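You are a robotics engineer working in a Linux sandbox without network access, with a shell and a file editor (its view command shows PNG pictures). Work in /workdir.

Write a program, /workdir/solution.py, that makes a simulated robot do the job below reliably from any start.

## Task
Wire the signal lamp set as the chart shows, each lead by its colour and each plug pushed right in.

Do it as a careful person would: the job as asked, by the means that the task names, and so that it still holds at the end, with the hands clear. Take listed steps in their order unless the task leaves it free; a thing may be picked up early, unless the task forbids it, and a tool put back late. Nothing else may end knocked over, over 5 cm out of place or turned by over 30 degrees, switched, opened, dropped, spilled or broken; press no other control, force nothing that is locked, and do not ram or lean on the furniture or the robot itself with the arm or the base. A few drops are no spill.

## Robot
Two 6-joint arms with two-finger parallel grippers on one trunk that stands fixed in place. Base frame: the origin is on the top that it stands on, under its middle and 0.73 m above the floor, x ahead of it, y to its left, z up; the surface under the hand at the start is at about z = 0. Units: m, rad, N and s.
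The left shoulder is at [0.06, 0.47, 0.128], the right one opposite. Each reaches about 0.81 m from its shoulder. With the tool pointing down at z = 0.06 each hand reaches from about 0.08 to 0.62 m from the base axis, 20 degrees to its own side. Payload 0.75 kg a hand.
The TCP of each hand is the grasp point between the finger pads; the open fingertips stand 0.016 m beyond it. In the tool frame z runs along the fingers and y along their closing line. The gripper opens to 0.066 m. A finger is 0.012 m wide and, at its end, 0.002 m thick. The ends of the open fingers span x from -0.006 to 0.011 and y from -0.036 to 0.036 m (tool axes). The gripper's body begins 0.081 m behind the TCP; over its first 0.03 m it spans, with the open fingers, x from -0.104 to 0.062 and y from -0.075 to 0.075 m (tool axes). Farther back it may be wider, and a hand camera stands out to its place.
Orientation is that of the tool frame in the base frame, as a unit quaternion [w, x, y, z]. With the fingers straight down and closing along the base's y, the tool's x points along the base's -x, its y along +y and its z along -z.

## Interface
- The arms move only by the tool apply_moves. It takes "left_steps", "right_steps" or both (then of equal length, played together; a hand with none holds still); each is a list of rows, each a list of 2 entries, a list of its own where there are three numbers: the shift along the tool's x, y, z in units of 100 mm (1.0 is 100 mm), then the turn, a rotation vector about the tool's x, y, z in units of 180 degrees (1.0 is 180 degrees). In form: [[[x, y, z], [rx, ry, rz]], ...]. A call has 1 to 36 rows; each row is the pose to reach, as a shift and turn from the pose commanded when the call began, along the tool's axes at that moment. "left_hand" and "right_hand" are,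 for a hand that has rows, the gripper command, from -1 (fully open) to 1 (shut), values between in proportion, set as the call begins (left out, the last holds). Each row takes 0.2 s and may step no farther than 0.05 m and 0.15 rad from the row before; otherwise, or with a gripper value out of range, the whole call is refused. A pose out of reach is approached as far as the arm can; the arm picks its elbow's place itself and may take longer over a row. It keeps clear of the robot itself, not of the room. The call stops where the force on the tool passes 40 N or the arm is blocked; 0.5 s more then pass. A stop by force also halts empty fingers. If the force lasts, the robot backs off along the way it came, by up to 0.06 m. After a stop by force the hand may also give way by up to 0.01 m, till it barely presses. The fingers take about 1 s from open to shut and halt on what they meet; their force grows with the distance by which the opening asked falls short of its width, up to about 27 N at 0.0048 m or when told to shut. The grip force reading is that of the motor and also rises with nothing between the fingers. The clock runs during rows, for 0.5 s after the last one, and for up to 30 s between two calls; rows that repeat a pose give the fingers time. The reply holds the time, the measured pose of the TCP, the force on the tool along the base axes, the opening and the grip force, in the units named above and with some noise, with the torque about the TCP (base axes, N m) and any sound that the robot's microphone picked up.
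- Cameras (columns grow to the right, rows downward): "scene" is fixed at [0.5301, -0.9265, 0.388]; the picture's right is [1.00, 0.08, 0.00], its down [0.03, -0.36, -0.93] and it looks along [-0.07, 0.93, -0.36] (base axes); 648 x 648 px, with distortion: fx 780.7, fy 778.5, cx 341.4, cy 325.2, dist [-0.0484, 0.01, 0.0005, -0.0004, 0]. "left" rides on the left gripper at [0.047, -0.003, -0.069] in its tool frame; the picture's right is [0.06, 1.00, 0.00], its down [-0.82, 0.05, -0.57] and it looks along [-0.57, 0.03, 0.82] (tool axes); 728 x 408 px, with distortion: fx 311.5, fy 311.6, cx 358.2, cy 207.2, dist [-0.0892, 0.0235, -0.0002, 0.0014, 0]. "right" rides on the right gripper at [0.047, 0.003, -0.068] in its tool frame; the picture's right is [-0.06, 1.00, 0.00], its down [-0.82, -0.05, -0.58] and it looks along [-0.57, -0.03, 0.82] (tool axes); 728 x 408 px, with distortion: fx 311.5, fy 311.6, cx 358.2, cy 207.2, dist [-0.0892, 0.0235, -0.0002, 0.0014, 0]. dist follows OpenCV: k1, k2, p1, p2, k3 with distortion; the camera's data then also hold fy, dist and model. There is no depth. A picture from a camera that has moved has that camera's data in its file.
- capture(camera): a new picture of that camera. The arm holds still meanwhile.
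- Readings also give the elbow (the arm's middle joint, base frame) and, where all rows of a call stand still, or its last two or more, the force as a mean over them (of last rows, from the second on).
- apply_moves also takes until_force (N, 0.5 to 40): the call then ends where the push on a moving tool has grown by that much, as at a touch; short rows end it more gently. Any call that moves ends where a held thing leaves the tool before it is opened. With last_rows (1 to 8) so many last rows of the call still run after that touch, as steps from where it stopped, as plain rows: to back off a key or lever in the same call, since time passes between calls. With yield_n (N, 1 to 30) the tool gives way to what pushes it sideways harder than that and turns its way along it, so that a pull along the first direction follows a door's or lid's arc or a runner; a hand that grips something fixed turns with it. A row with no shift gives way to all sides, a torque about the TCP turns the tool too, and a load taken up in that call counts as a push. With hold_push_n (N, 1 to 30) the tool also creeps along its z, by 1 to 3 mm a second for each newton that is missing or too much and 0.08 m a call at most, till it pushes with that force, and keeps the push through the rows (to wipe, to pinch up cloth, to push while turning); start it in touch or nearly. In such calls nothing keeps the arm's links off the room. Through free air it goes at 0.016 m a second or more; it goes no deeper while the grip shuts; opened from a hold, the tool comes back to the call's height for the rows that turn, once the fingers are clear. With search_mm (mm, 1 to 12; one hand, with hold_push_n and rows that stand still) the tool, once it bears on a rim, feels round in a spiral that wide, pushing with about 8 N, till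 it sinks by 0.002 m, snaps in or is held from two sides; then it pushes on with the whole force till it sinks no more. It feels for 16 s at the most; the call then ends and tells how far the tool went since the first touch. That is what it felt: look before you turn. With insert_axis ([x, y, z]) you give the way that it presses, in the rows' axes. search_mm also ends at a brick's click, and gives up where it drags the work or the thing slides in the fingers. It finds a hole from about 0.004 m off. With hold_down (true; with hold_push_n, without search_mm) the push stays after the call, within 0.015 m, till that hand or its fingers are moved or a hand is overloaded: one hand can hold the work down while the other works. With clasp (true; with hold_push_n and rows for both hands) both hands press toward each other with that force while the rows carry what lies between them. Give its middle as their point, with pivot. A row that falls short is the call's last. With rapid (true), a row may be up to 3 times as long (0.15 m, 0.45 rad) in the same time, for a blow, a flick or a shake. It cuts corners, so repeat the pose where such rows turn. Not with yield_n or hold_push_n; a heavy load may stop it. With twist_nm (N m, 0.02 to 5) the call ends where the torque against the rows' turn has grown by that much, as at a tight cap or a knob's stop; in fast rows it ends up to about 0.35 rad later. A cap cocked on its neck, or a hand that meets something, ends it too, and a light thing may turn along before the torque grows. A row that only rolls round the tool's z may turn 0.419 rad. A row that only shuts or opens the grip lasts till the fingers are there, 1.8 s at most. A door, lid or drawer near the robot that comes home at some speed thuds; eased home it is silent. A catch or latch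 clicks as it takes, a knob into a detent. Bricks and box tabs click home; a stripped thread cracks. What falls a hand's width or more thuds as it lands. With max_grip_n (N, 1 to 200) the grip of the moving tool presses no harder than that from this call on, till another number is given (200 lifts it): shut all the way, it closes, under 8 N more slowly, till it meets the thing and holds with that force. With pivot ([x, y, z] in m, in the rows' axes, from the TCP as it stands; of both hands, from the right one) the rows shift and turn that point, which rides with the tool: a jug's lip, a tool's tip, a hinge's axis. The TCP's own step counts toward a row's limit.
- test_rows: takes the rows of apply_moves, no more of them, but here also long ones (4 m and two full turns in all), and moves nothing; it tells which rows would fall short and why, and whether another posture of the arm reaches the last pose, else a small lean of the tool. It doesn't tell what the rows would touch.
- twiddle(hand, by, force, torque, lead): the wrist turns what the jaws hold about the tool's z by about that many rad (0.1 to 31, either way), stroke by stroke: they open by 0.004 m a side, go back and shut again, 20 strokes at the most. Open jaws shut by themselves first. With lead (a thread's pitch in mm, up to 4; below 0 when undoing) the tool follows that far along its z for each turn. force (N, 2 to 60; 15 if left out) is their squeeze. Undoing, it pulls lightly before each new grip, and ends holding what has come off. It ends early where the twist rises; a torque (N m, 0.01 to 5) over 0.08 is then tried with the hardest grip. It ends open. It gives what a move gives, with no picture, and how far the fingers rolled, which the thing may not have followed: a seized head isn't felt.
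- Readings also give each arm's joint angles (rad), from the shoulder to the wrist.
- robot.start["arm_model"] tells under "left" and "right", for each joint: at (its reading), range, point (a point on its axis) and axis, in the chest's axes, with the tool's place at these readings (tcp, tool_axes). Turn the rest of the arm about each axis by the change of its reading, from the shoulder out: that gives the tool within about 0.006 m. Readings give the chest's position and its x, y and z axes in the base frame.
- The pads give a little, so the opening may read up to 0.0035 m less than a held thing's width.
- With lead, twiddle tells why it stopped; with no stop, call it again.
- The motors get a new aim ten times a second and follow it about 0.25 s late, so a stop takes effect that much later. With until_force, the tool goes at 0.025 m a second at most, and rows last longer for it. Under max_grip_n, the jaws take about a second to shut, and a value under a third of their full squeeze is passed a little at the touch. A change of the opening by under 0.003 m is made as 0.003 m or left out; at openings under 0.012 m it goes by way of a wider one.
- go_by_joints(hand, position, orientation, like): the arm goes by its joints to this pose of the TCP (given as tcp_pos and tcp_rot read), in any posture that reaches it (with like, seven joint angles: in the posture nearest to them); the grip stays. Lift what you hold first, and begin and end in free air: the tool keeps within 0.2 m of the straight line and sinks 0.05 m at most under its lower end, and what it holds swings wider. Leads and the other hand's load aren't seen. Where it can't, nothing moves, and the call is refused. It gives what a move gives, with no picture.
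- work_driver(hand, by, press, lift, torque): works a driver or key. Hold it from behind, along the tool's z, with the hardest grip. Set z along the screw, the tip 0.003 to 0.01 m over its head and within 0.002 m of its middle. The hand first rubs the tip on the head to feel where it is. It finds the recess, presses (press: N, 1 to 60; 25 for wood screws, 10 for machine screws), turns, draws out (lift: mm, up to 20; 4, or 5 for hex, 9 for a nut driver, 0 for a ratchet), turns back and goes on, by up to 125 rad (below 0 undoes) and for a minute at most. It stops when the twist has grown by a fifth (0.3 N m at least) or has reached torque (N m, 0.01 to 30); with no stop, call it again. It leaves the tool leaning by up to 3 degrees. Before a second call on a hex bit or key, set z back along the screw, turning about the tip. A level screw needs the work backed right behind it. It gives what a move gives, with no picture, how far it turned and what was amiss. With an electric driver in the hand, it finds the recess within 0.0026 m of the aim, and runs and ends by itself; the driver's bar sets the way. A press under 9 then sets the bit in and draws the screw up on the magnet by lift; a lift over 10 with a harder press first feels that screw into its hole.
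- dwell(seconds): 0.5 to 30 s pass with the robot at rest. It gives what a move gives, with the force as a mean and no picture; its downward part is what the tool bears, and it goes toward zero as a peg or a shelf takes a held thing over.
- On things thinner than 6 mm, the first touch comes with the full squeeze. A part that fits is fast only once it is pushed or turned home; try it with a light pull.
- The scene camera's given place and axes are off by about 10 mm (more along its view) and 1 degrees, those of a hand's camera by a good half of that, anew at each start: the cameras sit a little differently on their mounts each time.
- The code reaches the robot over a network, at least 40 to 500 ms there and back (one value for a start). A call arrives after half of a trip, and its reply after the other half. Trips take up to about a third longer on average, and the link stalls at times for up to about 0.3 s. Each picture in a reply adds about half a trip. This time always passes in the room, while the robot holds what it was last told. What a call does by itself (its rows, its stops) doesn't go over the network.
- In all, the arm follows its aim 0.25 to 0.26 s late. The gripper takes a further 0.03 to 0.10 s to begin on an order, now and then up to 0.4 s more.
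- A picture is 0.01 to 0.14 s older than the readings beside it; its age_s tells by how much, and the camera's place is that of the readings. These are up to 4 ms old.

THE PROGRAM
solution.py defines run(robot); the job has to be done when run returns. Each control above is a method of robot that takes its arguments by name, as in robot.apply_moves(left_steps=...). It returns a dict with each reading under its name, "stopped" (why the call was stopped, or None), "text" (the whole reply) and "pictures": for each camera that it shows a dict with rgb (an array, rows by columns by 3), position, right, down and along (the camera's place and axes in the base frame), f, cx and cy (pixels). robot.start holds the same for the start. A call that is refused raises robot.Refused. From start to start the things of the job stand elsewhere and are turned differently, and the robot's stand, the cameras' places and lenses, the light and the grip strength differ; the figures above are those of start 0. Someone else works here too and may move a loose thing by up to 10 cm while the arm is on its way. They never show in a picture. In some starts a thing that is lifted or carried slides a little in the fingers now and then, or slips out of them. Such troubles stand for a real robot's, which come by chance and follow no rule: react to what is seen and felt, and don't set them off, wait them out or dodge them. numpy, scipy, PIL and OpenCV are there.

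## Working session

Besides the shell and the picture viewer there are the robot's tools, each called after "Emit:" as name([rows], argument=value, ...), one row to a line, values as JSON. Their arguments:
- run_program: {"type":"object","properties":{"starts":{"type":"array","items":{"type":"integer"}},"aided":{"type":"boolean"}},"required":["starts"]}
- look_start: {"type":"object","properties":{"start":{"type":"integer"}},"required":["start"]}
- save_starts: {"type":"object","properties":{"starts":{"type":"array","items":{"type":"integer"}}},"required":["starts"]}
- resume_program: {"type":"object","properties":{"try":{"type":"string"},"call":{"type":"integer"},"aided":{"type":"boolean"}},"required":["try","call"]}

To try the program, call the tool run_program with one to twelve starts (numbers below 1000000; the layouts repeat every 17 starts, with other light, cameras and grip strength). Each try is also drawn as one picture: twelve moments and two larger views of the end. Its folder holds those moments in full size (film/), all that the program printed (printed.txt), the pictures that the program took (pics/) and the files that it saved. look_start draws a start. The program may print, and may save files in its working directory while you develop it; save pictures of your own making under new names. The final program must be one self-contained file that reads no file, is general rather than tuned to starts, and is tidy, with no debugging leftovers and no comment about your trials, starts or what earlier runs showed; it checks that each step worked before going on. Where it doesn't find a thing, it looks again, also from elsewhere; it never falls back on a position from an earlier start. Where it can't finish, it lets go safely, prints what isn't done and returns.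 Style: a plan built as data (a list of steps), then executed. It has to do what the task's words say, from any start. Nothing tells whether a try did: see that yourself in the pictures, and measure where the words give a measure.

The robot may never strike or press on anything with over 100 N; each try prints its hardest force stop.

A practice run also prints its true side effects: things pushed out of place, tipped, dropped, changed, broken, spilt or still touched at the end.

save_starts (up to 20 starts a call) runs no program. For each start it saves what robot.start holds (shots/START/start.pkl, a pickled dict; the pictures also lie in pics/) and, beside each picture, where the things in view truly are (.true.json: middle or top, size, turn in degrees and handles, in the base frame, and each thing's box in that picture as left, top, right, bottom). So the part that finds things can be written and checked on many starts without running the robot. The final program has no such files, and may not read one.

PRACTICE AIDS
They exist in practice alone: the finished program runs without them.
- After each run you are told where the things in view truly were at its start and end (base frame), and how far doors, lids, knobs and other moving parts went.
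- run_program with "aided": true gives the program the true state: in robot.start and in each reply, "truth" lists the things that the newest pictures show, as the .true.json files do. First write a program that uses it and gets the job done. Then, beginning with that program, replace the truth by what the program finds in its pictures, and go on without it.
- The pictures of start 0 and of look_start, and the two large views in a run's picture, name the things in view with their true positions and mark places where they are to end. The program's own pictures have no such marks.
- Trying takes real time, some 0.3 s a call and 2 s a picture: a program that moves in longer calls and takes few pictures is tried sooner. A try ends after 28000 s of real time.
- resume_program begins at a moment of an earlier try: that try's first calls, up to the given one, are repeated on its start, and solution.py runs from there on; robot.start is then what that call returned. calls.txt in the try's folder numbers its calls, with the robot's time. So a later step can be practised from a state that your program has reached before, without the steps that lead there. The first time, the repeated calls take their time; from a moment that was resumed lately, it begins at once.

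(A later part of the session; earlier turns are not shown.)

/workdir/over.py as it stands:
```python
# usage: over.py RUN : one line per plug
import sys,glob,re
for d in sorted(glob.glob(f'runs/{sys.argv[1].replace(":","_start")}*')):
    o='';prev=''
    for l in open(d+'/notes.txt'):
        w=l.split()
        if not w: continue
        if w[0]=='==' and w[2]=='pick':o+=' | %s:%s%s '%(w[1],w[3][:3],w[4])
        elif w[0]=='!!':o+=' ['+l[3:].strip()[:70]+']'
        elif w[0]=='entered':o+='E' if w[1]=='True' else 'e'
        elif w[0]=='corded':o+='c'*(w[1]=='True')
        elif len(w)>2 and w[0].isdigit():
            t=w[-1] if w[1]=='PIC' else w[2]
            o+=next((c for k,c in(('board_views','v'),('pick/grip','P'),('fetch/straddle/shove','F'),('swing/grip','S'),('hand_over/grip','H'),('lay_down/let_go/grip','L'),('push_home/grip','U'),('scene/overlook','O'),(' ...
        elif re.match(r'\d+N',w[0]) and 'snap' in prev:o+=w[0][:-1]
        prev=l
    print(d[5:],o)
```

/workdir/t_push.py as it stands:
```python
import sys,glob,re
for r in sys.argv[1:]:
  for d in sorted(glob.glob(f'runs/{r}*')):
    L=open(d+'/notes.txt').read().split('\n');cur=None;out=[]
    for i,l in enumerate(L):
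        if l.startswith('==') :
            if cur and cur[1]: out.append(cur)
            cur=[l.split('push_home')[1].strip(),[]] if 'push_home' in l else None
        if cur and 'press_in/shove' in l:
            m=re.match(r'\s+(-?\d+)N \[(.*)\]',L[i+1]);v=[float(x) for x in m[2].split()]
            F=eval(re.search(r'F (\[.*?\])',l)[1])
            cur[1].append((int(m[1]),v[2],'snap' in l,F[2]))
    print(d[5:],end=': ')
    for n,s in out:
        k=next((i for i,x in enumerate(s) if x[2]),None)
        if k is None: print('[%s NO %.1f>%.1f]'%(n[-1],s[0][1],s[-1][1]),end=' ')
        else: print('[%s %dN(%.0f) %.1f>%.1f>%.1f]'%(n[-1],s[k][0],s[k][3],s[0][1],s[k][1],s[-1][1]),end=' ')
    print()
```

Emit:
run_program(starts=[150,167,147,127,119,120,121,122,123,124,125,129])

```text
start 150: the program ran to its end; ended at 898 s after 457 calls; force stops 0; side effects: none; picture: runs/040_start150/film.png
truly, at the start (base frame, m): red lead middle [0.427, -0.287, 0.012]; red plug middle [0.54, -0.321, 0.015], turned 87.0 degrees; red plug middle [0.543, -0.265, 0.015], turned 87.0 degrees; yellow lead middle [0.48, 0.351, 0.012]; yellow plug middle [0.594, 0.317, 0.015], turned 87.0 degrees; yellow plug middle [0.597, 0.373, 0.015], turned 87.0 degrees; blue lead middle [0.445, -0.398, 0.012]; blue plug middle [0.559, -0.432, 0.015], turned 87.0 degrees; blue plug middle [0.562, -0.376, 0.015], turned 87.0 degrees; black lead middle [0.45, 0.242, 0.012]; black plug middle [0.563, 0.208, 0.015], turned 87.0 degrees; black plug middle [0.566, 0.264, 0.015], turned 87.0 degrees; wiring chart middle [0.189, -0.049, 0.133], turned 89.0 degrees; signal lamp set middle [0.432, -0.022, 0.049], turned 87.0 degrees; signal project board middle [0.517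, -0.027, 0.005], turned 87.0 degrees
truly, at the end (base frame, m): red lead middle [0.486, 0.018, 0.062]; red plug middle [0.488, 0.098, 0.049], turned 175.0 degrees; red plug middle [0.48, -0.049, 0.049], turned -2.0 degrees; yellow lead middle [0.512, 0.057, 0.059]; yellow plug middle [0.483, 0.001, 0.049], turned -136.0 degrees; yellow plug middle [0.49, 0.146, 0.049], turned -78.0 degrees; blue lead middle [0.482, -0.083, 0.077]; blue plug middle [0.485, 0.049, 0.049], turned -69.0 degrees; blue plug middle [0.473, -0.195, 0.049], turned -31.0 degrees; black lead middle [0.474, -0.067, 0.073]; black plug middle [0.478, -0.097, 0.049], turned 158.0 degrees; black plug middle [0.475, -0.147, 0.049], turned 137.0 degrees; signal lamp set middle [0.432, -0.022, 0.049], turned 87.0 degrees
All plugs are in and have snapped home.
home {0, 1, 2, 3, 4, 5, 6, 7} filled 8 pics 108

start 167: the program ran to its end; ended at 916 s after 466 calls; force stops 0; side effects: none; picture: runs/040_start167/film.png
truly, at the start (base frame, m): red lead middle [0.427, -0.287, 0.012]; red plug middle [0.54, -0.321, 0.015], turned 87.0 degrees; red plug middle [0.543, -0.265, 0.015], turned 87.0 degrees; yellow lead middle [0.48, 0.351, 0.012]; yellow plug middle [0.594, 0.317, 0.015], turned 87.0 degrees; yellow plug middle [0.597, 0.373, 0.015], turned 87.0 degrees; blue lead middle [0.445, -0.398, 0.012]; blue plug middle [0.559, -0.432, 0.015], turned 87.0 degrees; blue plug middle [0.562, -0.376, 0.015], turned 87.0 degrees; black lead middle [0.45, 0.242, 0.012]; black plug middle [0.563, 0.208, 0.015], turned 87.0 degrees; black plug middle [0.566, 0.264, 0.015], turned 87.0 degrees; wiring chart middle [0.189, -0.049, 0.133], turned 89.0 degrees; signal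 lamp set middle [0.432, -0.022, 0.049], turned 87.0 degrees; signal project board middle [0.517, -0.027, 0.005], turned 87.0 degrees
truly, at the end (base frame, m): red lead middle [0.5, 0.011, 0.056]; red plug middle [0.488, 0.098, 0.049], turned -162.0 degrees; red plug middle [0.48, -0.05, 0.049], turned -20.0 degrees; yellow lead middle [0.511, 0.045, 0.06]; yellow plug middle [0.483, 0.0, 0.049], turned -142.0 degrees; yellow plug middle [0.491, 0.146, 0.049], turned -36.0 degrees; blue lead middle [0.483, -0.081, 0.076]; blue plug middle [0.485, 0.048, 0.049], turned -69.0 degrees; blue plug middle [0.473, -0.195, 0.049], turned -28.0 degrees; black lead middle [0.488, -0.071, 0.066]; black plug middle [0.478, -0.098, 0.049], turned 156.0 degrees; black plug middle [0.475, -0.148, 0.049], turned 159.0 degrees; signal lamp set middle [0.432, -0.022, 0.049], turned 87.0 degrees
All plugs are in and have snapped home.
home {0, 1, 2, 3, 4, 5, 6, 7} filled 8 pics 105

start 147: the program ran to its end; ended at 915 s after 443 calls; force stops 0; side effects: none; picture: runs/040_start147/film.png
truly, at the start (base frame, m): red lead middle [0.43, -0.221, 0.012]; red plug middle [0.54, -0.262, 0.015], turned 83.0 degrees; red plug middle [0.547, -0.206, 0.015], turned 83.0 degrees; yellow lead middle [0.523, 0.413, 0.012]; yellow plug middle [0.634, 0.372, 0.015], turned 83.0 degrees; yellow plug middle [0.641, 0.427, 0.015], turned 83.0 degrees; blue lead middle [0.441, -0.333, 0.012]; blue plug middle [0.553, -0.374, 0.015], turned 83.0 degrees; blue plug middle [0.559, -0.318, 0.015], turned 83.0 degrees; black lead middle [0.486, 0.306, 0.012]; black plug middle [0.597, 0.265, 0.015], turned 83.0 degrees; black plug middle [0.603, 0.321, 0.015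], turned 83.0 degrees; wiring chart middle [0.207, -0.028, 0.133], turned 82.0 degrees; signal lamp set middle [0.452, 0.043, 0.049], turned 83.0 degrees; signal project board middle [0.536, 0.034, 0.005], turned 83.0 degrees
truly, at the end (base frame, m): red lead middle [0.501, 0.059, 0.065]; red plug middle [0.515, 0.16, 0.049], turned 7.0 degrees; red plug middle [0.498, 0.013, 0.049], turned -32.0 degrees; yellow lead middle [0.533, 0.117, 0.059]; yellow plug middle [0.504, 0.063, 0.049], turned -146.0 degrees; yellow plug middle [0.521, 0.208, 0.049], turned -129.0 degrees; blue lead middle [0.498, -0.018, 0.075]; blue plug middle [0.509, 0.11, 0.049], turned -70.0 degrees; blue plug middle [0.481, -0.132, 0.049], turned -36.0 degrees; black lead middle [0.488, -0.001, 0.08]; black plug middle [0.493, -0.035, 0.049], turned 155.0 degrees; black plug middle [0.487, -0.084, 0.049], turned 101.0 degrees; signal lamp set middle [0.451, 0.043, 0.049], turned 83.0 degrees
All plugs are in and have snapped home.
home {0, 1, 2, 3, 4, 5, 6, 7} filled 8 pics 106

start 127: the program ran to its end; ended at 1254 s after 677 calls; force stops 0; side effects: none; picture: runs/040_start127/film.png
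truly, at the start (base frame, m): red lead middle [0.374, -0.273, 0.012]; red plug middle [0.481, -0.324, 0.015], turned 78.0 degrees; red plug middle [0.493, -0.269, 0.015], turned 78.0 degrees; yellow lead middle [0.527, 0.349, 0.012]; yellow plug middle [0.634, 0.298, 0.015], turned 78.0 degrees; yellow plug middle [0.646, 0.352, 0.015], turned 78.0 degrees; blue lead middle [0.376, -0.385, 0.012]; blue plug middle [0.482, -0.437, 0.015], turned 78.0 degrees; blue plug middle [0.494, -0.382, 0.015], turned 78.0 degrees; black lead middle [0.48, 0.247, 0.012]; black plug middle [0.587, 0.195, 0.015], turned 78.0 degrees; black plug middle [0.598, 0.25, 0.015], turned 78.0 degrees; wiring chart middle [0.178, 0.059, 0.133], turned 79.0 degrees; signal lamp set middle [0.421, -0.012, 0.049], turned 78.0 degrees; signal project board middle [0.504, -0.03, 0.005], turned 78.0 degrees
truly, at the end (base frame, m): red lead middle [0.471, 0.006, 0.065]; red plug middle [0.496, 0.098, 0.049], turned -93.0 degrees; red plug middle [0.465, -0.047, 0.049], turned -29.0 degrees; yellow lead middle [0.522, 0.079, 0.047]; yellow plug middle [0.475, 0.002, 0.049], turned -129.0 degrees; yellow plug middle [0.506, 0.145, 0.049], turned -37.0 degrees; blue lead middle [0.461, -0.076, 0.076]; blue plug middle [0.485, 0.049, 0.049], turned -77.0 degrees; blue plug middle [0.434, -0.189, 0.049], turned -26.0 degrees; black lead middle [0.453, -0.063, 0.084]; black plug middle [0.455, -0.094, 0.049], turned 149.0 degrees; black plug middle [0.444, -0.142, 0.049], turned 135.0 degrees
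145 Trying to put a red plug into BATTERY +: the pin did not find the socket
All plugs are in and have snapped home.
home {0, 1, 2, 3, 4, 5, 6, 7} filled 8 pics 160

start 119: the program ran to its end; ended at 975 s after 454 calls; force stops 0; side effects: none; picture: runs/040_start119/film.png
truly, at the start (base frame, m): red lead middle [0.368, -0.309, 0.012]; red plug middle [0.477, -0.355, 0.015], turned 81.0 degrees; red plug middle [0.486, -0.3, 0.015], turned 81.0 degrees; yellow lead middle [0.492, 0.319, 0.012]; yellow plug middle [0.601, 0.273, 0.015], turned 81.0 degrees; yellow plug middle [0.61, 0.328, 0.015], turned 81.0 degrees; blue lead middle [0.375, -0.421, 0.012]; blue plug middle [0.484, -0.468, 0.015], turned 81.0 degrees; blue plug middle [0.493, -0.413, 0.015], turned 81.0 degrees; black lead middle [0.449, 0.215, 0.012]; black plug middle [0.558, 0.169, 0.015], turned 81.0 degrees; black plug middle [0.567, 0.224, 0.015], turned 81.0 degrees; signal lamp set middle [0.403, -0.046, 0.049], turned 81.0 degrees; wiring chart middle [0.16, -0.029, 0.133], turned 81.0 degrees; signal project board middle [0.486, -0.06, 0.005], turned 81.0 degrees
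truly, at the end (base frame, m): red lead middle [0.453, -0.011, 0.066]; red plug middle [0.472, 0.067, 0.049], turned 180.0 degrees; red plug middle [0.448, -0.079, 0.049], turned -11.0 degrees; yellow lead middle [0.493, 0.026, 0.056]; yellow plug middle [0.456, -0.029, 0.049], turned -148.0 degrees; yellow plug middle [0.479, 0.115, 0.049], turned -171.0 degrees; blue lead middle [0.448, -0.081, 0.076]; blue plug middle [0.464, 0.018, 0.049], turned 144.0 degrees; blue plug middle [0.424, -0.223, 0.049], turned -31.0 degrees; black lead middle [0.376, -0.131, 0.112]; black plug middle [0.44, -0.126, 0.049], turned 165.0 degrees; black plug middle [0.432, -0.175, 0.049], turned -157.0 degrees; signal lamp set middle [0.402, -0.046, 0.049], turned 81.0 degrees; signal project board middle [0.486, -0.06, 0.005], turned 81.0 degrees
All plugs are in and have snapped home.
home {0, 1, 2, 3, 4, 5, 6, 7} filled 8 pics 100

start 120: the program ran to its end; ended at 904 s after 442 calls; force stops 0; side effects: none; picture: runs/040_start120/film.png
truly, at the start (base frame, m): red lead middle [0.382, -0.283, 0.012]; red plug middle [0.493, -0.322, 0.015], turned 84.0 degrees; red plug middle [0.499, -0.267, 0.015], turned 84.0 degrees; yellow lead middle [0.468, 0.352, 0.012]; yellow plug middle [0.579, 0.312, 0.015], turned 84.0 degrees; yellow plug middle [0.585, 0.368, 0.015], turned 84.0 degrees; blue lead middle [0.395, -0.395, 0.012]; blue plug middle [0.507, -0.434, 0.015], turned 84.0 degrees; blue plug middle [0.512, -0.379, 0.015], turned 84.0 degrees; black lead middle [0.432, 0.245, 0.012]; black plug middle [0.543, 0.205, 0.015], turned 84.0 degrees; black plug middle [0.549, 0.261, 0.015], turned 84.0 degrees; wiring chart middle [0.158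, -0.084, 0.133], turned 86.0 degrees; signal lamp set middle [0.401, -0.018, 0.049], turned 84.0 degrees; signal project board middle [0.485, -0.027, 0.005], turned 84.0 degrees
truly, at the end (base frame, m): red lead middle [0.447, 0.01, 0.065]; red plug middle [0.463, 0.099, 0.049], turned -136.0 degrees; red plug middle [0.447, -0.048, 0.049], turned -29.0 degrees; yellow lead middle [0.492, 0.062, 0.056]; yellow plug middle [0.453, 0.001, 0.049], turned -145.0 degrees; yellow plug middle [0.468, 0.147, 0.049], turned -124.0 degrees; blue lead middle [0.447, -0.079, 0.076]; blue plug middle [0.457, 0.049, 0.049], turned -77.0 degrees; blue plug middle [0.432, -0.194, 0.049], turned -30.0 degrees; black lead middle [0.447, -0.07, 0.072]; black plug middle [0.442, -0.096, 0.049], turned 155.0 degrees; black plug middle [0.437, -0.146, 0.049], turned -122.0 degrees; signal lamp set middle [0.4, -0.018, 0.049], turned 84.0 degrees; wiring chart middle [0.158, -0.084, 0.133], turned 86.0 degrees; signal project board middle [0.485, -0.027, 0.005], turned 84.0 degrees
All plugs are in and have snapped home.
home {0, 1, 2, 3, 4, 5, 6, 7} filled 8 pics 102

start 121: the program ran to its end; ended at 1071 s after 496 calls; force stops 0; side effects: none; picture: runs/040_start121/film.png
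truly, at the start (base frame, m): red lead middle [0.437, -0.153, 0.012]; red plug middle [0.554, -0.168, 0.015], turned 97.0 degrees; red plug middle [0.547, -0.113, 0.015], turned 96.0 degrees; yellow lead middle [0.384, 0.485, 0.012]; yellow plug middle [0.501, 0.47, 0.015], turned 97.0 degrees; yellow plug middle [0.495, 0.526, 0.015], turned 96.0 degrees; blue lead middle [0.473, -0.26, 0.012]; blue plug middle [0.591, -0.275, 0.015], turned 97.0 degrees; blue plug middle [0.585, -0.219, 0.015], turned 96.0 degrees; black lead middle [0.371, 0.373, 0.012]; black plug middle [0.489, 0.358, 0.015], turned 97.0 degrees; black plug middle [0.482, 0.413, 0.015], turned 96.0 degrees; signal lamp set middle [0.398, 0.109, 0.049], turned 96.0 degrees; wiring chart middle [0.156, 0.149, 0.133], turned 92.0 degrees; signal project board middle [0.482, 0.119, 0.005], turned 96.0 degrees
truly, at the end (base frame, m): red lead middle [0.462, 0.144, 0.055]; red plug middle [0.433, 0.237, 0.049], turned -1.0 degrees; red plug middle [0.449, 0.09, 0.049], turned 42.0 degrees; yellow lead middle [0.465, 0.188, 0.058]; yellow plug middle [0.444, 0.14, 0.049], turned -136.0 degrees; yellow plug middle [0.427, 0.285, 0.049], turned -34.0 degrees; blue lead middle [0.463, 0.044, 0.071]; blue plug middle [0.438, 0.188, 0.049], turned -13.0 degrees; blue plug middle [0.466, -0.055, 0.049], turned -22.0 degrees; black lead middle [0.451, -0.036, 0.077]; black plug middle [0.455, 0.043, 0.049], turned -112.0 degrees; black plug middle [0.46, -0.007, 0.049], turned -48.0 degrees; signal lamp set middle [0.397, 0.109, 0.049], turned 96.0 degrees; signal project board middle [0.482, 0.119, 0.005], turned 96.0 degrees; wiring chart middle [0.156, 0.149, 0.133], turned 92.0 degrees
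360 Trying to push the yellow plug in KEY OUT right in: the plug did not snap home
All plugs are in and have snapped home.
home {0, 1, 2, 3, 4, 5, 6, 7} filled 8 pics 109

start 122: the program ran to its end; ended at 873 s after 458 calls; force stops 0; side effects: none; picture: runs/040_start122/film.png
truly, at the start (base frame, m): red lead middle [0.482, -0.221, 0.012]; red plug middle [0.6, -0.233, 0.015], turned 98.0 degrees; red plug middle [0.592, -0.177, 0.015], turned 98.0 degrees; yellow lead middle [0.411, 0.415, 0.012]; yellow plug middle [0.529, 0.404, 0.015], turned 98.0 degrees; yellow plug middle [0.521, 0.459, 0.015], turned 98.0 degrees; blue lead middle [0.522, -0.327, 0.012]; blue plug middle [0.64, -0.338, 0.015], turned 98.0 degrees; blue plug middle [0.632, -0.283, 0.015], turned 98.0 degrees; black lead middle [0.402, 0.303, 0.012]; black plug middle [0.52, 0.291, 0.015], turned 98.0 degrees; black plug middle [0.512, 0.346, 0.015], turned 98.0 degrees; wiring chart middle [0.17, 0.117, 0.133], turned 91.0 degrees; signal lamp set middle [0.436, 0.04, 0.049], turned 98.0 degrees; signal project board middle [0.52, 0.052, 0.005], turned 98.0 degrees
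truly, at the end (base frame, m): red lead middle [0.477, 0.083, 0.064]; red plug middle [0.468, 0.169, 0.049], turned -128.0 degrees; red plug middle [0.489, 0.022, 0.049], turned -5.0 degrees; yellow lead middle [0.503, 0.124, 0.06]; yellow plug middle [0.482, 0.072, 0.049], turned -131.0 degrees; yellow plug middle [0.461, 0.216, 0.049], turned -18.0 degrees; blue lead middle [0.499, -0.007, 0.075]; blue plug middle [0.475, 0.12, 0.049], turned -51.0 degrees; blue plug middle [0.51, -0.122, 0.049], turned -22.0 degrees; black lead middle [0.483, 0.006, 0.08]; black plug middle [0.496, -0.025, 0.049], turned 157.0 degrees; black plug middle [0.503, -0.075, 0.049], turned 151.0 degrees; wiring chart middle [0.17, 0.117, 0.133], turned 91.0 degrees; signal lamp set middle [0.436, 0.04, 0.049], turned 98.0 degrees; signal project board middle [0.52, 0.052, 0.005], turned 98.0 degrees
All plugs are in and have snapped home.
home {0, 1, 2, 3, 4, 5, 6, 7} filled 8 pics 100

start 123: the program ran to its end; ended at 870 s after 444 calls; force stops 0; side effects: none; picture: runs/040_start123/film.png
truly, at the start (base frame, m): red lead middle [0.428, -0.241, 0.012]; red plug middle [0.543, -0.269, 0.015], turned 90.0 degrees; red plug middle [0.543, -0.213, 0.015], turned 90.0 degrees; yellow lead middle [0.446, 0.399, 0.012]; yellow plug middle [0.561, 0.372, 0.015], turned 90.0 degrees; yellow plug middle [0.561, 0.427, 0.015], turned 90.0 degrees; blue lead middle [0.453, -0.351, 0.012]; blue plug middle [0.568, -0.378, 0.015], turned 90.0 degrees; blue plug middle [0.568, -0.323, 0.015], turned 90.0 degrees; black lead middle [0.421, 0.289, 0.012]; black plug middle [0.536, 0.261, 0.015], turned 90.0 degrees; black plug middle [0.536, 0.317, 0.015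], turned 90.0 degrees; wiring chart middle [0.161, 0.072, 0.133], turned 88.0 degrees; signal lamp set middle [0.419, 0.024, 0.049], turned 90.0 degrees; signal project board middle [0.504, 0.024, 0.005], turned 90.0 degrees
truly, at the end (base frame, m): red lead middle [0.482, 0.061, 0.057]; red plug middle [0.468, 0.147, 0.049], turned -178.0 degrees; red plug middle [0.468, -0.001, 0.049], turned -2.0 degrees; yellow lead middle [0.5, 0.102, 0.057]; yellow plug middle [0.468, 0.049, 0.049], turned -114.0 degrees; yellow plug middle [0.468, 0.195, 0.049], turned -35.0 degrees; blue lead middle [0.472, -0.029, 0.076]; blue plug middle [0.468, 0.097, 0.049], turned -64.0 degrees; blue plug middle [0.469, -0.147, 0.049], turned -24.0 degrees; black lead middle [0.459, -0.015, 0.08]; black plug middle [0.468, -0.049, 0.049], turned 162.0 degrees; black plug middle [0.469, -0.099, 0.049], turned 114.0 degrees; signal lamp set middle [0.418, 0.024, 0.049], turned 90.0 degrees; wiring chart middle [0.161, 0.072, 0.133], turned 88.0 degrees
All plugs are in and have snapped home.
home {0, 1, 2, 3, 4, 5, 6, 7} filled 8 pics 103

start 124: the program ran to its end; ended at 977 s after 465 calls; force stops 0; side effects: none; picture: runs/040_start124/film.png
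truly, at the start (base frame, m): red lead middle [0.506, -0.294, 0.012]; red plug middle [0.624, -0.304, 0.015], turned 99.0 degrees; red plug middle [0.615, -0.249, 0.015], turned 98.0 degrees; yellow lead middle [0.431, 0.342, 0.012]; yellow plug middle [0.549, 0.332, 0.015], turned 99.0 degrees; yellow plug middle [0.54, 0.387, 0.015], turned 98.0 degrees; blue lead middle [0.547, -0.399, 0.012]; blue plug middle [0.665, -0.409, 0.015], turned 99.0 degrees; blue plug middle [0.656, -0.354, 0.015], turned 98.0 degrees; black lead middle [0.422, 0.23, 0.012]; black plug middle [0.54, 0.219, 0.015], turned 99.0 degrees; black plug middle [0.532, 0.274, 0.015], turned 98.0 degrees; wiring chart middle [0.211, -0.088, 0.133], turned 89.0 degrees; signal lamp set middle [0.458, -0.033, 0.049], turned 99.0 degrees; signal project board middle [0.542, -0.02, 0.005], turned 99.0 degrees
truly, at the end (base frame, m): red lead middle [0.501, -0.002, 0.063]; red plug middle [0.489, 0.096, 0.049], turned 25.0 degrees; red plug middle [0.511, -0.05, 0.049], turned -18.0 degrees; yellow lead middle [0.52, 0.051, 0.073]; yellow plug middle [0.504, -0.001, 0.052], turned -112.0 degrees; yellow plug middle [0.482, 0.144, 0.049], turned 13.0 degrees; blue lead middle [0.524, -0.096, 0.069]; blue plug middle [0.496, 0.047, 0.049], turned -11.0 degrees; blue plug middle [0.532, -0.194, 0.049], turned -20.0 degrees; black lead middle [0.502, -0.068, 0.082]; black plug middle [0.518, -0.098, 0.049], turned 158.0 degrees; black plug middle [0.525, -0.147, 0.049], turned 122.0 degrees; wiring chart middle [0.211, -0.088, 0.133], turned 89.0 degrees; signal lamp set middle [0.458, -0.033, 0.049], turned 99.0 degrees
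All plugs are in and have snapped home.
home {0, 1, 2, 3, 4, 5, 6, 7} filled 8 pics 110

start 125: the program ran to its end; ended at 918 s after 477 calls; force stops 0; side effects: none; picture: runs/040_start125/film.png
truly, at the start (base frame, m): red lead middle [0.419, -0.321, 0.012]; red plug middle [0.532, -0.357, 0.015], turned 86.0 degrees; red plug middle [0.536, -0.301, 0.015], turned 86.0 degrees; yellow lead middle [0.483, 0.316, 0.012]; yellow plug middle [0.596, 0.28, 0.015], turned 86.0 degrees; yellow plug middle [0.6, 0.336, 0.015], turned 86.0 degrees; blue lead middle [0.436, -0.432, 0.012]; blue plug middle [0.549, -0.468, 0.015], turned 86.0 degrees; blue plug middle [0.553, -0.412, 0.015], turned 86.0 degrees; black lead middle [0.451, 0.208, 0.012]; black plug middle [0.563, 0.172, 0.015], turned 86.0 degrees; black plug middle [0.567, 0.228, 0.015], turned 86.0 degrees; wiring chart middle [0.176, -0.018, 0.133], turned 90.0 degrees; signal lamp set middle [0.429, -0.056, 0.049], turned 86.0 degrees; signal project board middle [0.514, -0.062, 0.005], turned 86.0 degrees
truly, at the end (base frame, m): red lead middle [0.482, -0.018, 0.062]; red plug middle [0.487, 0.063, 0.049], turned -175.0 degrees; red plug middle [0.476, -0.084, 0.049], turned -3.0 degrees; yellow lead middle [0.491, 0.025, 0.08]; yellow plug middle [0.48, -0.035, 0.049], turned -120.0 degrees; yellow plug middle [0.49, 0.111, 0.049], turned -83.0 degrees; blue lead middle [0.477, -0.116, 0.076]; blue plug middle [0.483, 0.013, 0.052], turned -68.0 degrees; blue plug middle [0.466, -0.23, 0.049], turned -26.0 degrees; black lead middle [0.467, -0.1, 0.081]; black plug middle [0.473, -0.132, 0.049], turned 157.0 degrees; black plug middle [0.47, -0.182, 0.049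], turned 95.0 degrees; signal lamp set middle [0.428, -0.056, 0.049], turned 86.0 degrees; signal project board middle [0.513, -0.062, 0.005], turned 86.0 degrees
All plugs are in and have snapped home.
home {0, 1, 2, 3, 4, 5, 6, 7} filled 8 pics 112

start 129: the program ran to its end; ended at 925 s after 460 calls; force stops 0; side effects: none; picture: runs/040_start129/film.png
truly, at the start (base frame, m): red lead middle [0.46, -0.314, 0.012]; red plug middle [0.575, -0.341, 0.015], turned 90.0 degrees; red plug middle [0.575, -0.285, 0.015], turned 90.0 degrees; yellow lead middle [0.476, 0.326, 0.012]; yellow plug middle [0.591, 0.299, 0.015], turned 90.0 degrees; yellow plug middle [0.591, 0.355, 0.015], turned 90.0 degrees; blue lead middle [0.486, -0.424, 0.012]; blue plug middle [0.601, -0.451, 0.015], turned 90.0 degrees; blue plug middle [0.601, -0.395, 0.015], turned 90.0 degrees; black lead middle [0.452, 0.216, 0.012]; black plug middle [0.567, 0.189, 0.015], turned 90.0 degrees; black plug middle [0.567, 0.245, 0.015], turned 90.0 degrees; wiring chart middle [0.179, -0.038, 0.133], turned 87.0 degrees; signal lamp set middle [0.45, -0.049, 0.049], turned 90.0 degrees; signal project board middle [0.535, -0.048, 0.005], turned 90.0 degrees
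truly, at the end (base frame, m): red lead middle [0.521, 0.0, 0.054]; red plug middle [0.499, 0.074, 0.049], turned -116.0 degrees; red plug middle [0.5, -0.074, 0.049], turned -27.0 degrees; yellow lead middle [0.528, 0.048, 0.057]; yellow plug middle [0.5, -0.023, 0.051], turned -130.0 degrees; yellow plug middle [0.499, 0.122, 0.049], turned 101.0 degrees; blue lead middle [0.508, -0.105, 0.076]; blue plug middle [0.499, 0.024, 0.049], turned -30.0 degrees; blue plug middle [0.501, -0.22, 0.049], turned -27.0 degrees; black lead middle [0.494, -0.091, 0.075]; black plug middle [0.5, -0.122, 0.049], turned 161.0 degrees; black plug middle [0.501, -0.172, 0.049], turned 160.0 degrees; signal lamp set middle [0.45, -0.049, 0.049], turned 90.0 degrees; signal project board middle [0.535, -0.048, 0.005], turned 90.0 degrees
All plugs are in and have snapped home.
home {0, 1, 2, 3, 4, 5, 6, 7} filled 8 pics 101
```

```bash
cd /workdir && cp -r src snap/src040; python over.py 040; python t_push.py 040; cat zoom.py; cat t_hard.py; cat src/c_plug.py
```

```text
040_start119  | 19:red3 vPSE20 | 70:red6 vPHE20 | 122:bla2 vPHE20 | 175:bla1 vvPHeE17 | 242:yel4 vPSE13 | 287:yel7 vPL | 305:yel7 vPSE23 | 357:blu0 vPSE13 | 401:blu5 vPSE20v
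040_start120  | 19:red3 vPSE17 | 74:red6 vPHE17 | 125:bla2 vPHE23 | 178:bla1 vPHE13 | 221:yel4 vPSE13 | 265:yel7 vPL | 282:yel7 vPSE13 | 332:blu0 vPSE13 | 383:blu5 vPHE17v
040_start121  | 37:red3 vPHE20 | 90:red6 vPHE25 | 146:bla2 vPSE13 | 195:bla1 vvPHE17 | 256:yel4 vPSE13 | 300:yel7 vPSE [the plug did not snap home]R30 | 385:blu0 vPSE17 | 444:blu5 vPHE13v
040_start122  | 25:red3 vPSE20 | 78:red6 vPHE17 | 127:bla2 vPHeE20 | 190:bla1 vPHE23 | 243:yel4 vPSeE25 | 307:yel7 vPSE13 | 356:blu0 vPSE13 | 399:blu5 vPHE23v
040_start123  | 19:red3 vPSE11 | 62:red6 vPHE20 | 113:bla2 vPHE13 | 160:bla1 vvPHE25 | 217:yel4 vPSE23 | 285:yel7 vPSE13 | 328:blu0 vPSeE17 | 389:blu5 vPHE23v
040_start124  | 21:red3 vPSSE17 | 87:red6 vPHE13 | 132:bla2 vPHE20 | 185:bla1 vPHE13 | 229:yel4 vPSE27 | 286:yel7 vPSSE17 | 346:blu0 vPSE17 | 403:blu5 vPHE11v
040_start125  | 19:red3 vPSSE17 | 81:red6 vPHE11 | 126:bla2 vPHE13 | 171:bla1 vPHE17 | 222:yel4 vPSE11 | 271:yel7 vPL | 288:yel7 vPSE20 | 339:blu0 vPSSE20 | 400:blu5 vPHE20v
040_start127  | 19:red3 vPSeeeeeeeee [the pin did not find the socket] | 147:red3 eeeeE13 | 210:red6 vPHE17 | 260:bla2 vPHE13 | 304:bla1 vPHE11 | 346:yel4 vPSSE11 | 419:yel7 vPL | 436:yel7 vPL | 452:yel7 vPSeeeeeE13 | 549:blu0 vPSE20 | 601:blu5 vPHE20v
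040_start129  | 22:red3 vPSE17 | 73:red6 vPHE13 | 118:bla2 vPHE13 | 171:bla1 vPHE20 | 223:yel4 vPSE23 | 280:yel7 vPL | 298:yel7 vPSE17 | 347:blu0 vPSE20 | 400:blu5 vPHE17v
040_start147  | 21:red3 vPSE11 | 69:red6 vPHE17 | 121:bla2 vPHE11 | 166:bla1 vvPHSE13 | 222:yel4 vPSSE13 | 276:yel7 vPL | 293:yel7 vPSE13 | 342:blu0 vPSE20 | 394:blu5 vPHE13v
040_start150  | 19:red3 vPSE13 | 63:red6 vPHeE20 | 124:bla2 vPHE13 | 171:bla1 vPHE13 | 221:yel4 vPSE20 | 273:yel7 vPL | 290:yel7 vPSE13 | 333:blu0 vPSE17 | 384:blu5 vPHE17v
040_start167  | 19:red3 vPSeE24 | 83:red6 vPHE23 | 136:bla2 vPHE20 | 191:bla1 vvPL | 209:bla1 vvvPHE23 | 268:yel4 vPSE11 | 316:yel7 vPSE20 | 368:blu0 vPSE17 | 419:blu5 vPHE13v
040_start119: [3 20N(19) 42.3>37.7>37.7] [6 20N(22) 44.0>39.1>38.9] [2 20N(19) 44.5>40.9>39.8] [1 17N(16) 44.7>40.6>39.6] [7 23N(22) 43.0>38.0>37.8] [5 20N(21) 46.7>45.4>44.5] 
040_start120: [3 17N(16) 42.2>38.5>38.0] [6 17N(19) 42.6>38.2>36.9] [2 23N(22) 44.9>40.3>35.0] [7 13N(15) 42.8>42.8>41.3] [0 13N(13) 41.6>41.6>41.2] [5 17N(17) 42.9>40.1>40.0] 
040_start121: [3 20N(18) 43.7>39.7>39.1] [6 25N(25) 41.4>37.0>36.4] [1 17N(18) 46.4>42.7>42.3] [7 NO 43.0>40.0] [7 30N(27) 42.3>36.5>36.4] [0 17N(16) 42.7>39.5>39.3] [5 13N(11) 37.2>37.2>37.0] 
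040_start122: [3 20N(20) 41.7>37.4>37.3] [6 17N(16) 42.8>39.1>39.0] [2 20N(18) 43.0>37.7>37.5] [1 23N(21) 45.0>40.2>40.1] [4 25N(22) 40.4>35.6>35.4] [7 13N(13) 41.2>41.2>41.0] [5 23N(24) 42.2>41.2>39.6] 
040_start123: [6 20N(19) 42.3>38.5>37.5] [1 25N(23) 43.5>38.5>38.4] [4 23N(23) 43.1>38.5>38.5] [0 17N(18) 43.6>39.3>39.2] [5 23N(24) 42.4>37.6>37.5] 
040_start124: [3 17N(16) 45.2>40.9>40.8] [2 20N(19) 44.3>40.2>40.1] [4 27N(29) 43.6>42.1>42.3] [7 17N(17) 44.6>40.4>40.3] [0 17N(19) 42.7>38.9>38.8] 
040_start125: [3 17N(16) 43.3>39.2>39.3] [1 17N(14) 44.0>41.4>41.6] [7 20N(19) 43.5>39.3>38.3] [0 20N(22) 46.3>41.3>41.3] [5 20N(21) 44.0>42.2>41.7] 
040_start127: [6 17N(17) 41.5>38.6>38.6] [0 20N(19) 45.6>40.8>39.6] [5 20N(20) 44.1>39.6>37.5] 
040_start129: [3 17N(17) 40.9>36.7>36.4] [2 13N(13) 41.0>41.0>40.6] [1 20N(21) 42.8>37.5>36.0] [4 23N(22) 38.7>37.9>34.6] [7 17N(18) 42.1>38.0>37.7] [0 20N(20) 43.5>40.5>38.9] [5 17N(15) 47.0>43.9>43.2] 
040_start147: [6 17N(18) 43.9>41.3>41.3] [7 13N(13) 37.1>37.1>37.3] [0 20N(19) 44.1>39.5>39.4] 
040_start150: [6 20N(19) 43.2>38.4>38.2] [1 13N(14) 39.7>39.7>39.7] [4 20N(20) 41.0>37.3>36.5] [0 17N(20) 45.1>40.8>40.8] [5 17N(18) 41.8>37.5>37.4] 
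040_start167: [3 24N(25) 43.3>37.3>36.1] [6 23N(22) 42.6>37.2>36.1] [2 20N(22) 45.5>40.5>37.7] [1 23N(22) 42.1>38.6>37.2] [7 20N(19) 43.7>38.6>37.8] [0 17N(15) 41.6>37.2>37.1] 
# usage: zoom.py RUN:start socket i j ... : crops round a socket
from dev import *
d=sorted(glob.glob(f'runs/{sys.argv[1].replace(":","_start")}*'))[0];L=load(d);k=int(sys.argv[2]);ims=[]
I=[int(i) for i in sys.argv[3:]]
if len(I)==2 and I[1]<0: I=range(I[0],min(len(L),-I[1]))
for i in I:
    e=L[i]
    if e['cam']=='scene': continue
    v=View(e['pic'],e['tool']@e['mount']);hide_fingers(v,e['mount'],e['width']);p=carry(e['set'],SOCKETS[k])+.01*UP;c=v.project(p);z=carry(inverse(v.frame),p)[2]
    if sample(v.clear,c[None])[0]<.5 or not .03<z<.3: continue
    s=int(.085*311/z);im=cv2.resize(cv2.getRectSubPix(e['pic']['rgb'],(s,s),tuple(map(float,c))),(280,280),interpolation=cv2.INTER_CUBIC);cv2.putText(im,str(i),(3,275),0,.6,(0,255,0),2);ims.append(im)
sheet(ims[:15],cols=5)
# entry pictures of plugs which needed >= N newtons
from dev import *
import re
N=int(sys.argv[1]);ims=[]
for r in sys.argv[2:]:
  for d in sorted(glob.glob(f'runs/{r}*')):
    L=pickle.load(open(d+'/log.pkl','rb'))
    T=re.sub(r'\n   ',' | ',open(d+'/notes.txt').read())
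    for l in T.split('\n'):
        m=re.match(r'== \d+ (?:plug_in|push_home) (\w+) (\d)',l)
        if m:s=int(m[2]);c=m[1]
        if 'PIC' in l and 'enter' in l:last=int(l.split()[2]);ls=s
        if 'snap' in l and 'shove' in l and ls==s:
            f=int(re.search(r'\| (\d+)N',l)[1])
            if f>=N:
                e=L[last];e['pic']['rgb']=cv2.imdecode(e['pic']['rgb'],1)
                v=View(e['pic'],e['tool']@e['mount']);p=carry(e['set'],SOCKETS[s])+.012*UP;c=v.project(p)
                im=cv2.resize(cv2.getRectSubPix(e['pic']['rgb'],(150,130),tuple(map(float,c))),(195,169),interpolation=cv2.INTER_CUBIC);cv2.putText(im,'%s:%s s%d %dN'%(d[6:8],d[14:],s,f),(3,165),0,.5,(0,160,0),2);ims.append(im)
print(len(ims));sheet(ims,cols=7)

# --------------------------------------------------------- seeing the plugs

COLOURS = ("red", "black", "yellow", "blue")
PIN, BODY_END, PLUG_END = 0.017, 0.045, 0.057       # along the plug, from the pin's tip
BODY_MIDDLE = (PIN + BODY_END) / 2
BODY_RADIUS, CORD_RADIUS = 0.006, 0.002
# The eight-sided body, the sleeve, the pin and the cord's start, as rings: place and radius.
PLUG_PARTS = ([(PIN, 0.0054), (0.018, 0.0065), (BODY_END, 0.0065), (0.048, 0.0043)],
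              [(0.048, 0.0035), (PLUG_END, 0.0027)],
              [(0.0, 0.0005), (0.0018, 0.002), (PIN, 0.002)],
              [(PLUG_END, 0.0024), (0.065, 0.003)])


class Plug:
    """A plug's pose: the middle of its body and the way its pin points."""

    def __init__(self, middle, axis, score=0.0):
        self.middle, self.axis, self.score = np.asarray(middle, float), unit(axis), score

    def at(self, from_tip):
        return self.middle + (BODY_MIDDLE - from_tip) * self.axis

    def moved(self, frame):
        return Plug(carry(frame, self.middle), frame[:3, :3] @ self.axis, self.score)

    def from_tip(self, point):
        return BODY_MIDDLE - (point - self.middle) @ self.axis

    def frame(self, across):
        x = unit(np.cross(across, self.axis))
        return pose(self.middle, np.column_stack([x, np.cross(self.axis, x), self.axis]))

    @property
    def angle(self):
        """Of a plug in tool axes: the degrees from the fingers' line to the pin, toward the camera."""
        return np.degrees(np.arctan2(self.axis[0], self.axis[2]))

    @property
    def depth(self):
        """Of a plug in tool axes: how far its axis lies from the pads' middle, toward the camera."""
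        return (self.middle - PAD) @ np.cross([0, 1, 0], self.axis)


def gripped(from_tip, angle, deeper=0.0):
    """A plug in tool axes, held so far from its tip and at that angle to the fingers."""
    axis = turn([0, np.radians(angle), 0]) @ UP
    return Plug(PAD + (from_tip - BODY_MIDDLE) * axis + deeper * np.cross([0, 1, 0], axis), axis)


def holding(plug, across, held):
    """The tool pose that holds a plug in this way, the fingers closing along a given line."""
    return plug.frame(across) @ inverse(held.frame([0, 1, 0]))


def likeness(rgb, colour, ease=1.0):
    """How much each pixel looks like a lead of this colour, from 0 to 1; with more ease, paler ones count."""
    r, g, b = np.moveaxis(rgb, -1, 0)
    if colour == "red":
        return ramp(ease * (r - g - np.abs(g - b)) / (r + g + 20), 0.08, 0.25)
    if colour == "blue":
        return ramp(ease * (b - r) / (b + r + 20), 0.18, 0.34)
    if colour == "yellow":
        return ramp(ease * (g - b - 0.9 * np.abs(r - g)) / (g + b + 20), 0.2, 0.36)
    return ramp(-rgb.max(axis=-1) / ease, -112, -80)


TINTS = {"red": (0.8, -1.2, 0), "blue": (-1, 0, 1), "yellow": (0, 0.6, -1.2), "black": (-0.4, -0.4, -0.2)}


def plug_probes():
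    """Places in and round a plug's picture: from the tip, sideways, and the part each belongs to."""
    parts = [grid(np.linspace(PIN + 0.002, BODY_END - 0.001, 8), [-0.0046, -0.002, 0.002, 0.0046]),
             grid(np.linspace(0.049, 0.061, 4), [0.0]),
             grid(np.linspace(PIN + 0.002, BODY_END, 6), [-0.0085, 0.0085]),
             grid([0.004, 0.009], [-0.004, 0.0, 0.004]),
             grid([0.052, 0.056], [-0.006, 0.006]),
             grid([0.004, 0.007, 0.01, 0.013], [0.0])]
    return np.vstack(parts), np.repeat(np.arange(len(parts)), [len(part) for part in parts])


PLUG_PROBES = plug_probes()


def match_plugs(view, like, middles, axes):
    """For each candidate pose of a plug, how well its colour and its bright pin bear it out (1 at best)."""
    places, part = PLUG_PROBES
    members = np.eye(6)[part]
    shine = ramp(cv2.morphologyEx(blur(view.rgb.min(axis=2), 1.0), cv2.MORPH_TOPHAT, disc(7)), 8, 25)
    image = np.dstack([like * view.clear, shine * view.clear, view.clear])
    scores = []
    for i in range(0, len(middles), 4000):
        middle, axis = middles[i:i + 4000, None], axes[i:i + 4000, None]
        side = unit(np.cross(middle - view.frame[:3, 3], axis))
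        points = middle + (BODY_MIDDLE - places[:, :1]) * axis + places[:, 1:] * side
        alike, bright, weight = np.moveaxis(sample(image, view.project(points)), -1, 0)
        values = np.where(part == 5, bright, alike) + (1 - weight) * np.where(part < 2, 0.4, 0.15)
        scores.append(values @ members / members.sum(axis=0) @ [0.63, 0.2, -0.5, -0.3, -0.25, 0.17])
    return np.concatenate(scores)


def corners_of(rings):
    """The corners of an eight-sided body in a plug's frame."""
    angles = np.radians(np.arange(22.5, 360, 45))
    return np.array([[r * np.cos(a), r * np.sin(a), BODY_MIDDLE - at] for at, r in rings for a in angles])


def silhouette(view, frame):
    """Points on a plug's outline in its own frame, points a little farther round, and which are the pin's."""
    hulls = []
    for corners in map(corners_of, PLUG_PARTS):
        pixels = view.project(carry(frame, corners)).astype(np.float32)
        order = cv2.convexHull(pixels, returnPoints=False).ravel()
        hulls.append((corners[order], pixels[order]))
    rows = []
    for part, (corners, pixels) in enumerate(hulls[:3]):
        others = [hull[1] for hull in hulls if hull[1] is not pixels]
        for i in range(len(corners)):
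            step, seen_step = corners[i] - corners[i - 1], pixels[i] - pixels[i - 1]
            count = int(np.sqrt(np.linalg.norm(seen_step)) + 0.3) * (np.linalg.norm(seen_step) > 2)
            for share in (np.arange(count) + 0.5) / max(count, 1):
                pixel = (pixels[i - 1] + share * seen_step).tolist()
                if all(cv2.pointPolygonTest(other, pixel, True) < -1 for other in others):
                    rows.append((corners[i - 1] + share * step, corners[i], part == 2))
    return map(np.array, zip(*rows))


def fit_plug(view, colour, frame, spread, reaches=(5, 3, 2, 2)):
    """Fits a plug to the picture's edges, from a guess of its frame that is good to the spread."""
    soft = blur(view.rgb, 0.7)
    change = np.zeros(6)
    for some in (reaches[:2], reaches[2:]):
        points, onward, on_pin = silhouette(view, frame @ nudge(change))

        def outline(change):
            placed = frame @ nudge(change)
            pixels = view.project(carry(placed, points))
            return pixels, sideways(pixels, view.project(carry(placed, onward)))

        def field(probes):
            rgb = sample(soft, probes)
            mirrored = np.linalg.norm(rgb - rgb[:, -1:], axis=2)
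            return np.where(on_pin[:, None], 0.6 * mirrored, rgb @ TINTS[colour])

        change, seen, fits = fit_outline(field, view.clear, outline, np.zeros(6), spread, some, 12, change)
    return Plug([0, 0, 0], UP, np.sum(seen & fits) / max(np.sum(seen), 12)).moved(frame @ nudge(change))


def ridges(view, like, height, radii):
    """Level poses, in all headings, along the middle of what is alike and about so thick."""
    thickness = cv2.distanceTransform((like * view.clear > 0.5).astype(np.uint8), cv2.DIST_L2, 5)
    pixels = np.argwhere((thickness > 1.3) & (thickness > 0.85 * ndimage.maximum_filter(thickness, 7)))[:, ::-1]
    places = view.at_height(pixels, height) if len(pixels) else np.zeros((0, 3))
    pixel = carry(inverse(view.frame), places)[:, 2] / view.focal[0]
    radius = thickness[pixels[:, 1], pixels[:, 0]] * pixel * (pixel < 0.0022)
    places = np.unique(np.round(places[(radius > radii[0]) & (radius < radii[1])] / 0.002), axis=0) * 0.002
    ways = np.array([turn(angle * UP)[0] for angle in np.radians(np.arange(0, 360, 10))])
    return np.repeat(places, len(ways), axis=0), np.tile(ways, (len(places), 1))


def match_cords(view, like, middles, axes):
    """For each candidate pose of a short piece of cord, how well its colour bears it out (1 at best)."""
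    probes = grid(span(0.016, 0.004), [-0.006, 0, 0.006])
    points = middles[:, None] + probes[:, :1] * axes[:, None] + probes[:, 1:] * np.cross(UP, axes)[:, None]
    return sample(like * view.clear, view.project(points)) @ np.tile([-1, 1, -1], 9) / 9


def likenesses(view, colour):
    """Pictures of the likeness to a colour at several eases, which allow for shade and glare."""
    eases = (0.62, 0.8, 1, 1.43) if colour == "black" else (1, 1.7)
    return [likeness(blur(view.rgb, 0.7), colour, ease) for ease in eases]


def candidates(view, colour, height, radii, match):
    """Level poses of a thing of a colour, and their scores."""
    found = [([UP], [UP], [0.0])]
    for like in likenesses(view, colour):
        middles, axes = ridges(view, like, height, radii)
        if len(middles):
            found.append((middles, axes, match(view, like, middles, axes)))
    return map(np.concatenate, zip(*found))


def find_cords(view, colour, height):
    """Short straight pieces of a cord of a colour, as if they lay at a height."""
    middles, axes, scores = candidates(view, colour, height, (0.0008, 0.0036), match_cords)
    found = []
    while scores.max() > 0.7:
        found.append(Plug(middles[scores.argmax()], axes[scores.argmax()], scores.max()))
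        scores[np.linalg.norm(middles - found[-1].middle, axis=1) < 0.02] = -1
    return found


def fit_lying(view, colour, middle, axis, score):
    plug = fit_plug(view, colour, Plug(middle, axis).frame(UP), [0.004, 0.002, 0.004, 0.05, 0.15, 0.1])
    plug.score = min(score, plug.score + 0.25)
    return plug


def find_plugs(view, colour, height, least=0.55):
    """The plugs of a colour that lie about level at a height."""
    middles, axes, scores = candidates(view, colour, height, (0.0038, 0.011), match_plugs)
    found = []
    while len(found) < 4 and scores.max() > least:
        middle, axis, score = middles[scores.argmax()], axes[scores.argmax()], scores.max()
        scores[np.linalg.norm(middles - middle, axis=1) < 0.011] = -1
        scores[(np.linalg.norm(np.cross(middles - middle, axis), axis=1) < 0.008)
               & (np.abs((middles - middle) @ axis) < 0.025)] = -1
        plug = fit_lying(view, colour, middle, axis, score)
        if plug.score > least:
            found.append(plug)
    return found


def find_again(view, colour, plug):
    """A lying plug from closer by, either way round, or None if it isn't about where it was seen."""
    turns = span(0.35, 0.0875)
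    changes = grid(span(0.021, 0.0015), span(0.021, 0.0015), np.r_[turns, turns + np.pi])
    middles, axes = plug.middle + changes * LEVEL, Rotation.from_rotvec(changes * UP).apply(unit(plug.axis * LEVEL))
    scores = np.max([match_plugs(view, like, middles, axes) for like in likenesses(view, colour)], axis=0)
    plug = fit_lying(view, colour, middles[scores.argmax()], axes[scores.argmax()], scores.max())
    return plug if plug.score > 0.55 else None


def find_held(view, colour, expected):
    """The plug between the fingers, seen in tool axes; it may have slid or turned since it was."""
    def surprise(plug):
        return (4 * abs(plug.from_tip(PAD) - expected.from_tip(PAD)) + 0.003 * abs(plug.angle - expected.angle)
                + 10 * abs(plug.depth - expected.depth))

    first = expected.frame([0, 1, 0])
    slips = grid(span(0.0045, 0.0015), span(0.016, 0.001), span(0.72, 0.06))
    frames = np.array([nudge([*(first[:3, :3] @ [x, 0, z]), 0, angle, 0], PAD) @ first for x, z, angle in slips])
    points, onward, on_pin = silhouette(view, first)
    pixels, farther = (view.project(each @ frames[:, :3, :3].transpose(0, 2, 1) + frames[:, None, :3, 3])
                       for each in (points, onward))
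    image = np.dstack([blur(view.rgb, 1.0), view.clear])
    inner, outer = (sample(image, pixels + away * sideways(pixels, farther)) for away in (-2.5, 2.5))
    steps, shown = (inner - outer)[..., :3], inner[..., 3] * outer[..., 3]
    contrast = np.where(on_pin, 0.6 * np.linalg.norm(steps, axis=2), steps @ TINTS[colour])
    scores = np.mean(shown * ramp(contrast, 5, 40) + 0.5 * (1 - shown), axis=1) - np.abs(slips) @ [5, 2, 0.1]
    guesses = [first]
    for _ in range(6):
        guesses.append(frames[scores.argmax()])
        scores[np.abs(pixels - pixels[scores.argmax()]).max(axis=(1, 2)) < 5] = -9
    fits = [fit_plug(view, colour, guess, [0.003, 0.001, 0.003, 0.02, 0.07, 0.1], (4, 3, 2, 2)) for guess in guesses]
    best = max(fits, key=lambda plug: plug.score - surprise(plug))
    unmoved = fit_plug(view, colour, first, [1e-4, 2e-4, 1e-4, 0.005, 0.002, 0.1], (3, 2, 2))
    return best if best.score > max(0.5, min(expected.score, unmoved.score + 0.1)) else expected


def stands(view, colour, socket):
    """Whether a plug may stand in a socket: its colour is not plainly missing there."""
    side = unit(np.cross(socket - view.frame[:3, 3], UP))
    probes = grid(span(0.004, 0.001), np.arange(0.006, 0.028, 0.002))
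    pixels = view.project(socket + (probes[:, :1] + span(0.004, 0.002)[:, None, None]) * side + probes[:, 1:] * UP)
    unlike = view.clear * (1 - np.max(likenesses(view, colour)[:3], axis=0))
    return sample(unlike, pixels).mean(axis=1).min() < 0.75


def cord_across_pin(view, colour, frame, socket, ring_colour):
    """Whether a cord of a colour crosses the pin of a plug in this frame, where it could be trapped.

    A cord that looks much thinner than the pin lies well beyond it.
    """
    ring = carry(Plug(socket + BODY_MIDDLE * UP, -UP).frame([0, 1, 0]), corners_of([(-0.001, RING), (0.002, RING)]))
    body, pin, near = (carry(frame, corners_of(rings)) for rings in (*PLUG_PARTS[::2], [(0.004, RING), (PIN, RING)]))
    cord = cv2.morphologyEx(likeness(blur(view.rgb, 0.7), colour).round(), cv2.MORPH_OPEN, disc(2))
    cord *= view.clear * (1 - view.covered(body, 2))
    pixel = carry(inverse(view.frame), pin)[:, 2].mean() / view.focal[0]
    radii = pixel * cv2.distanceTransform(cord.astype(np.uint8), cv2.DIST_L2, 5)
    beside = radii * view.covered(near, 10) * (1 - view.covered(pin, 3))
    if colour == ring_colour:
        beside *= 1 - view.covered(ring, 3)
    sides = np.hsplit(beside, [int(view.project(pin)[:, 0].mean())])
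    return (np.sum(cord * view.covered(pin, 4)) > 10 and min(map(np.count_nonzero, sides)) > 25
            and beside.max() > 0.72 * CORD_RADIUS)


def hide_plug(view, plug):
    view.hide(carry(plug.frame([0.6, 0.64, 0.48]), grid([-0.007, 0.007], [-0.007, 0.007], [-0.026, 0.015])))
```

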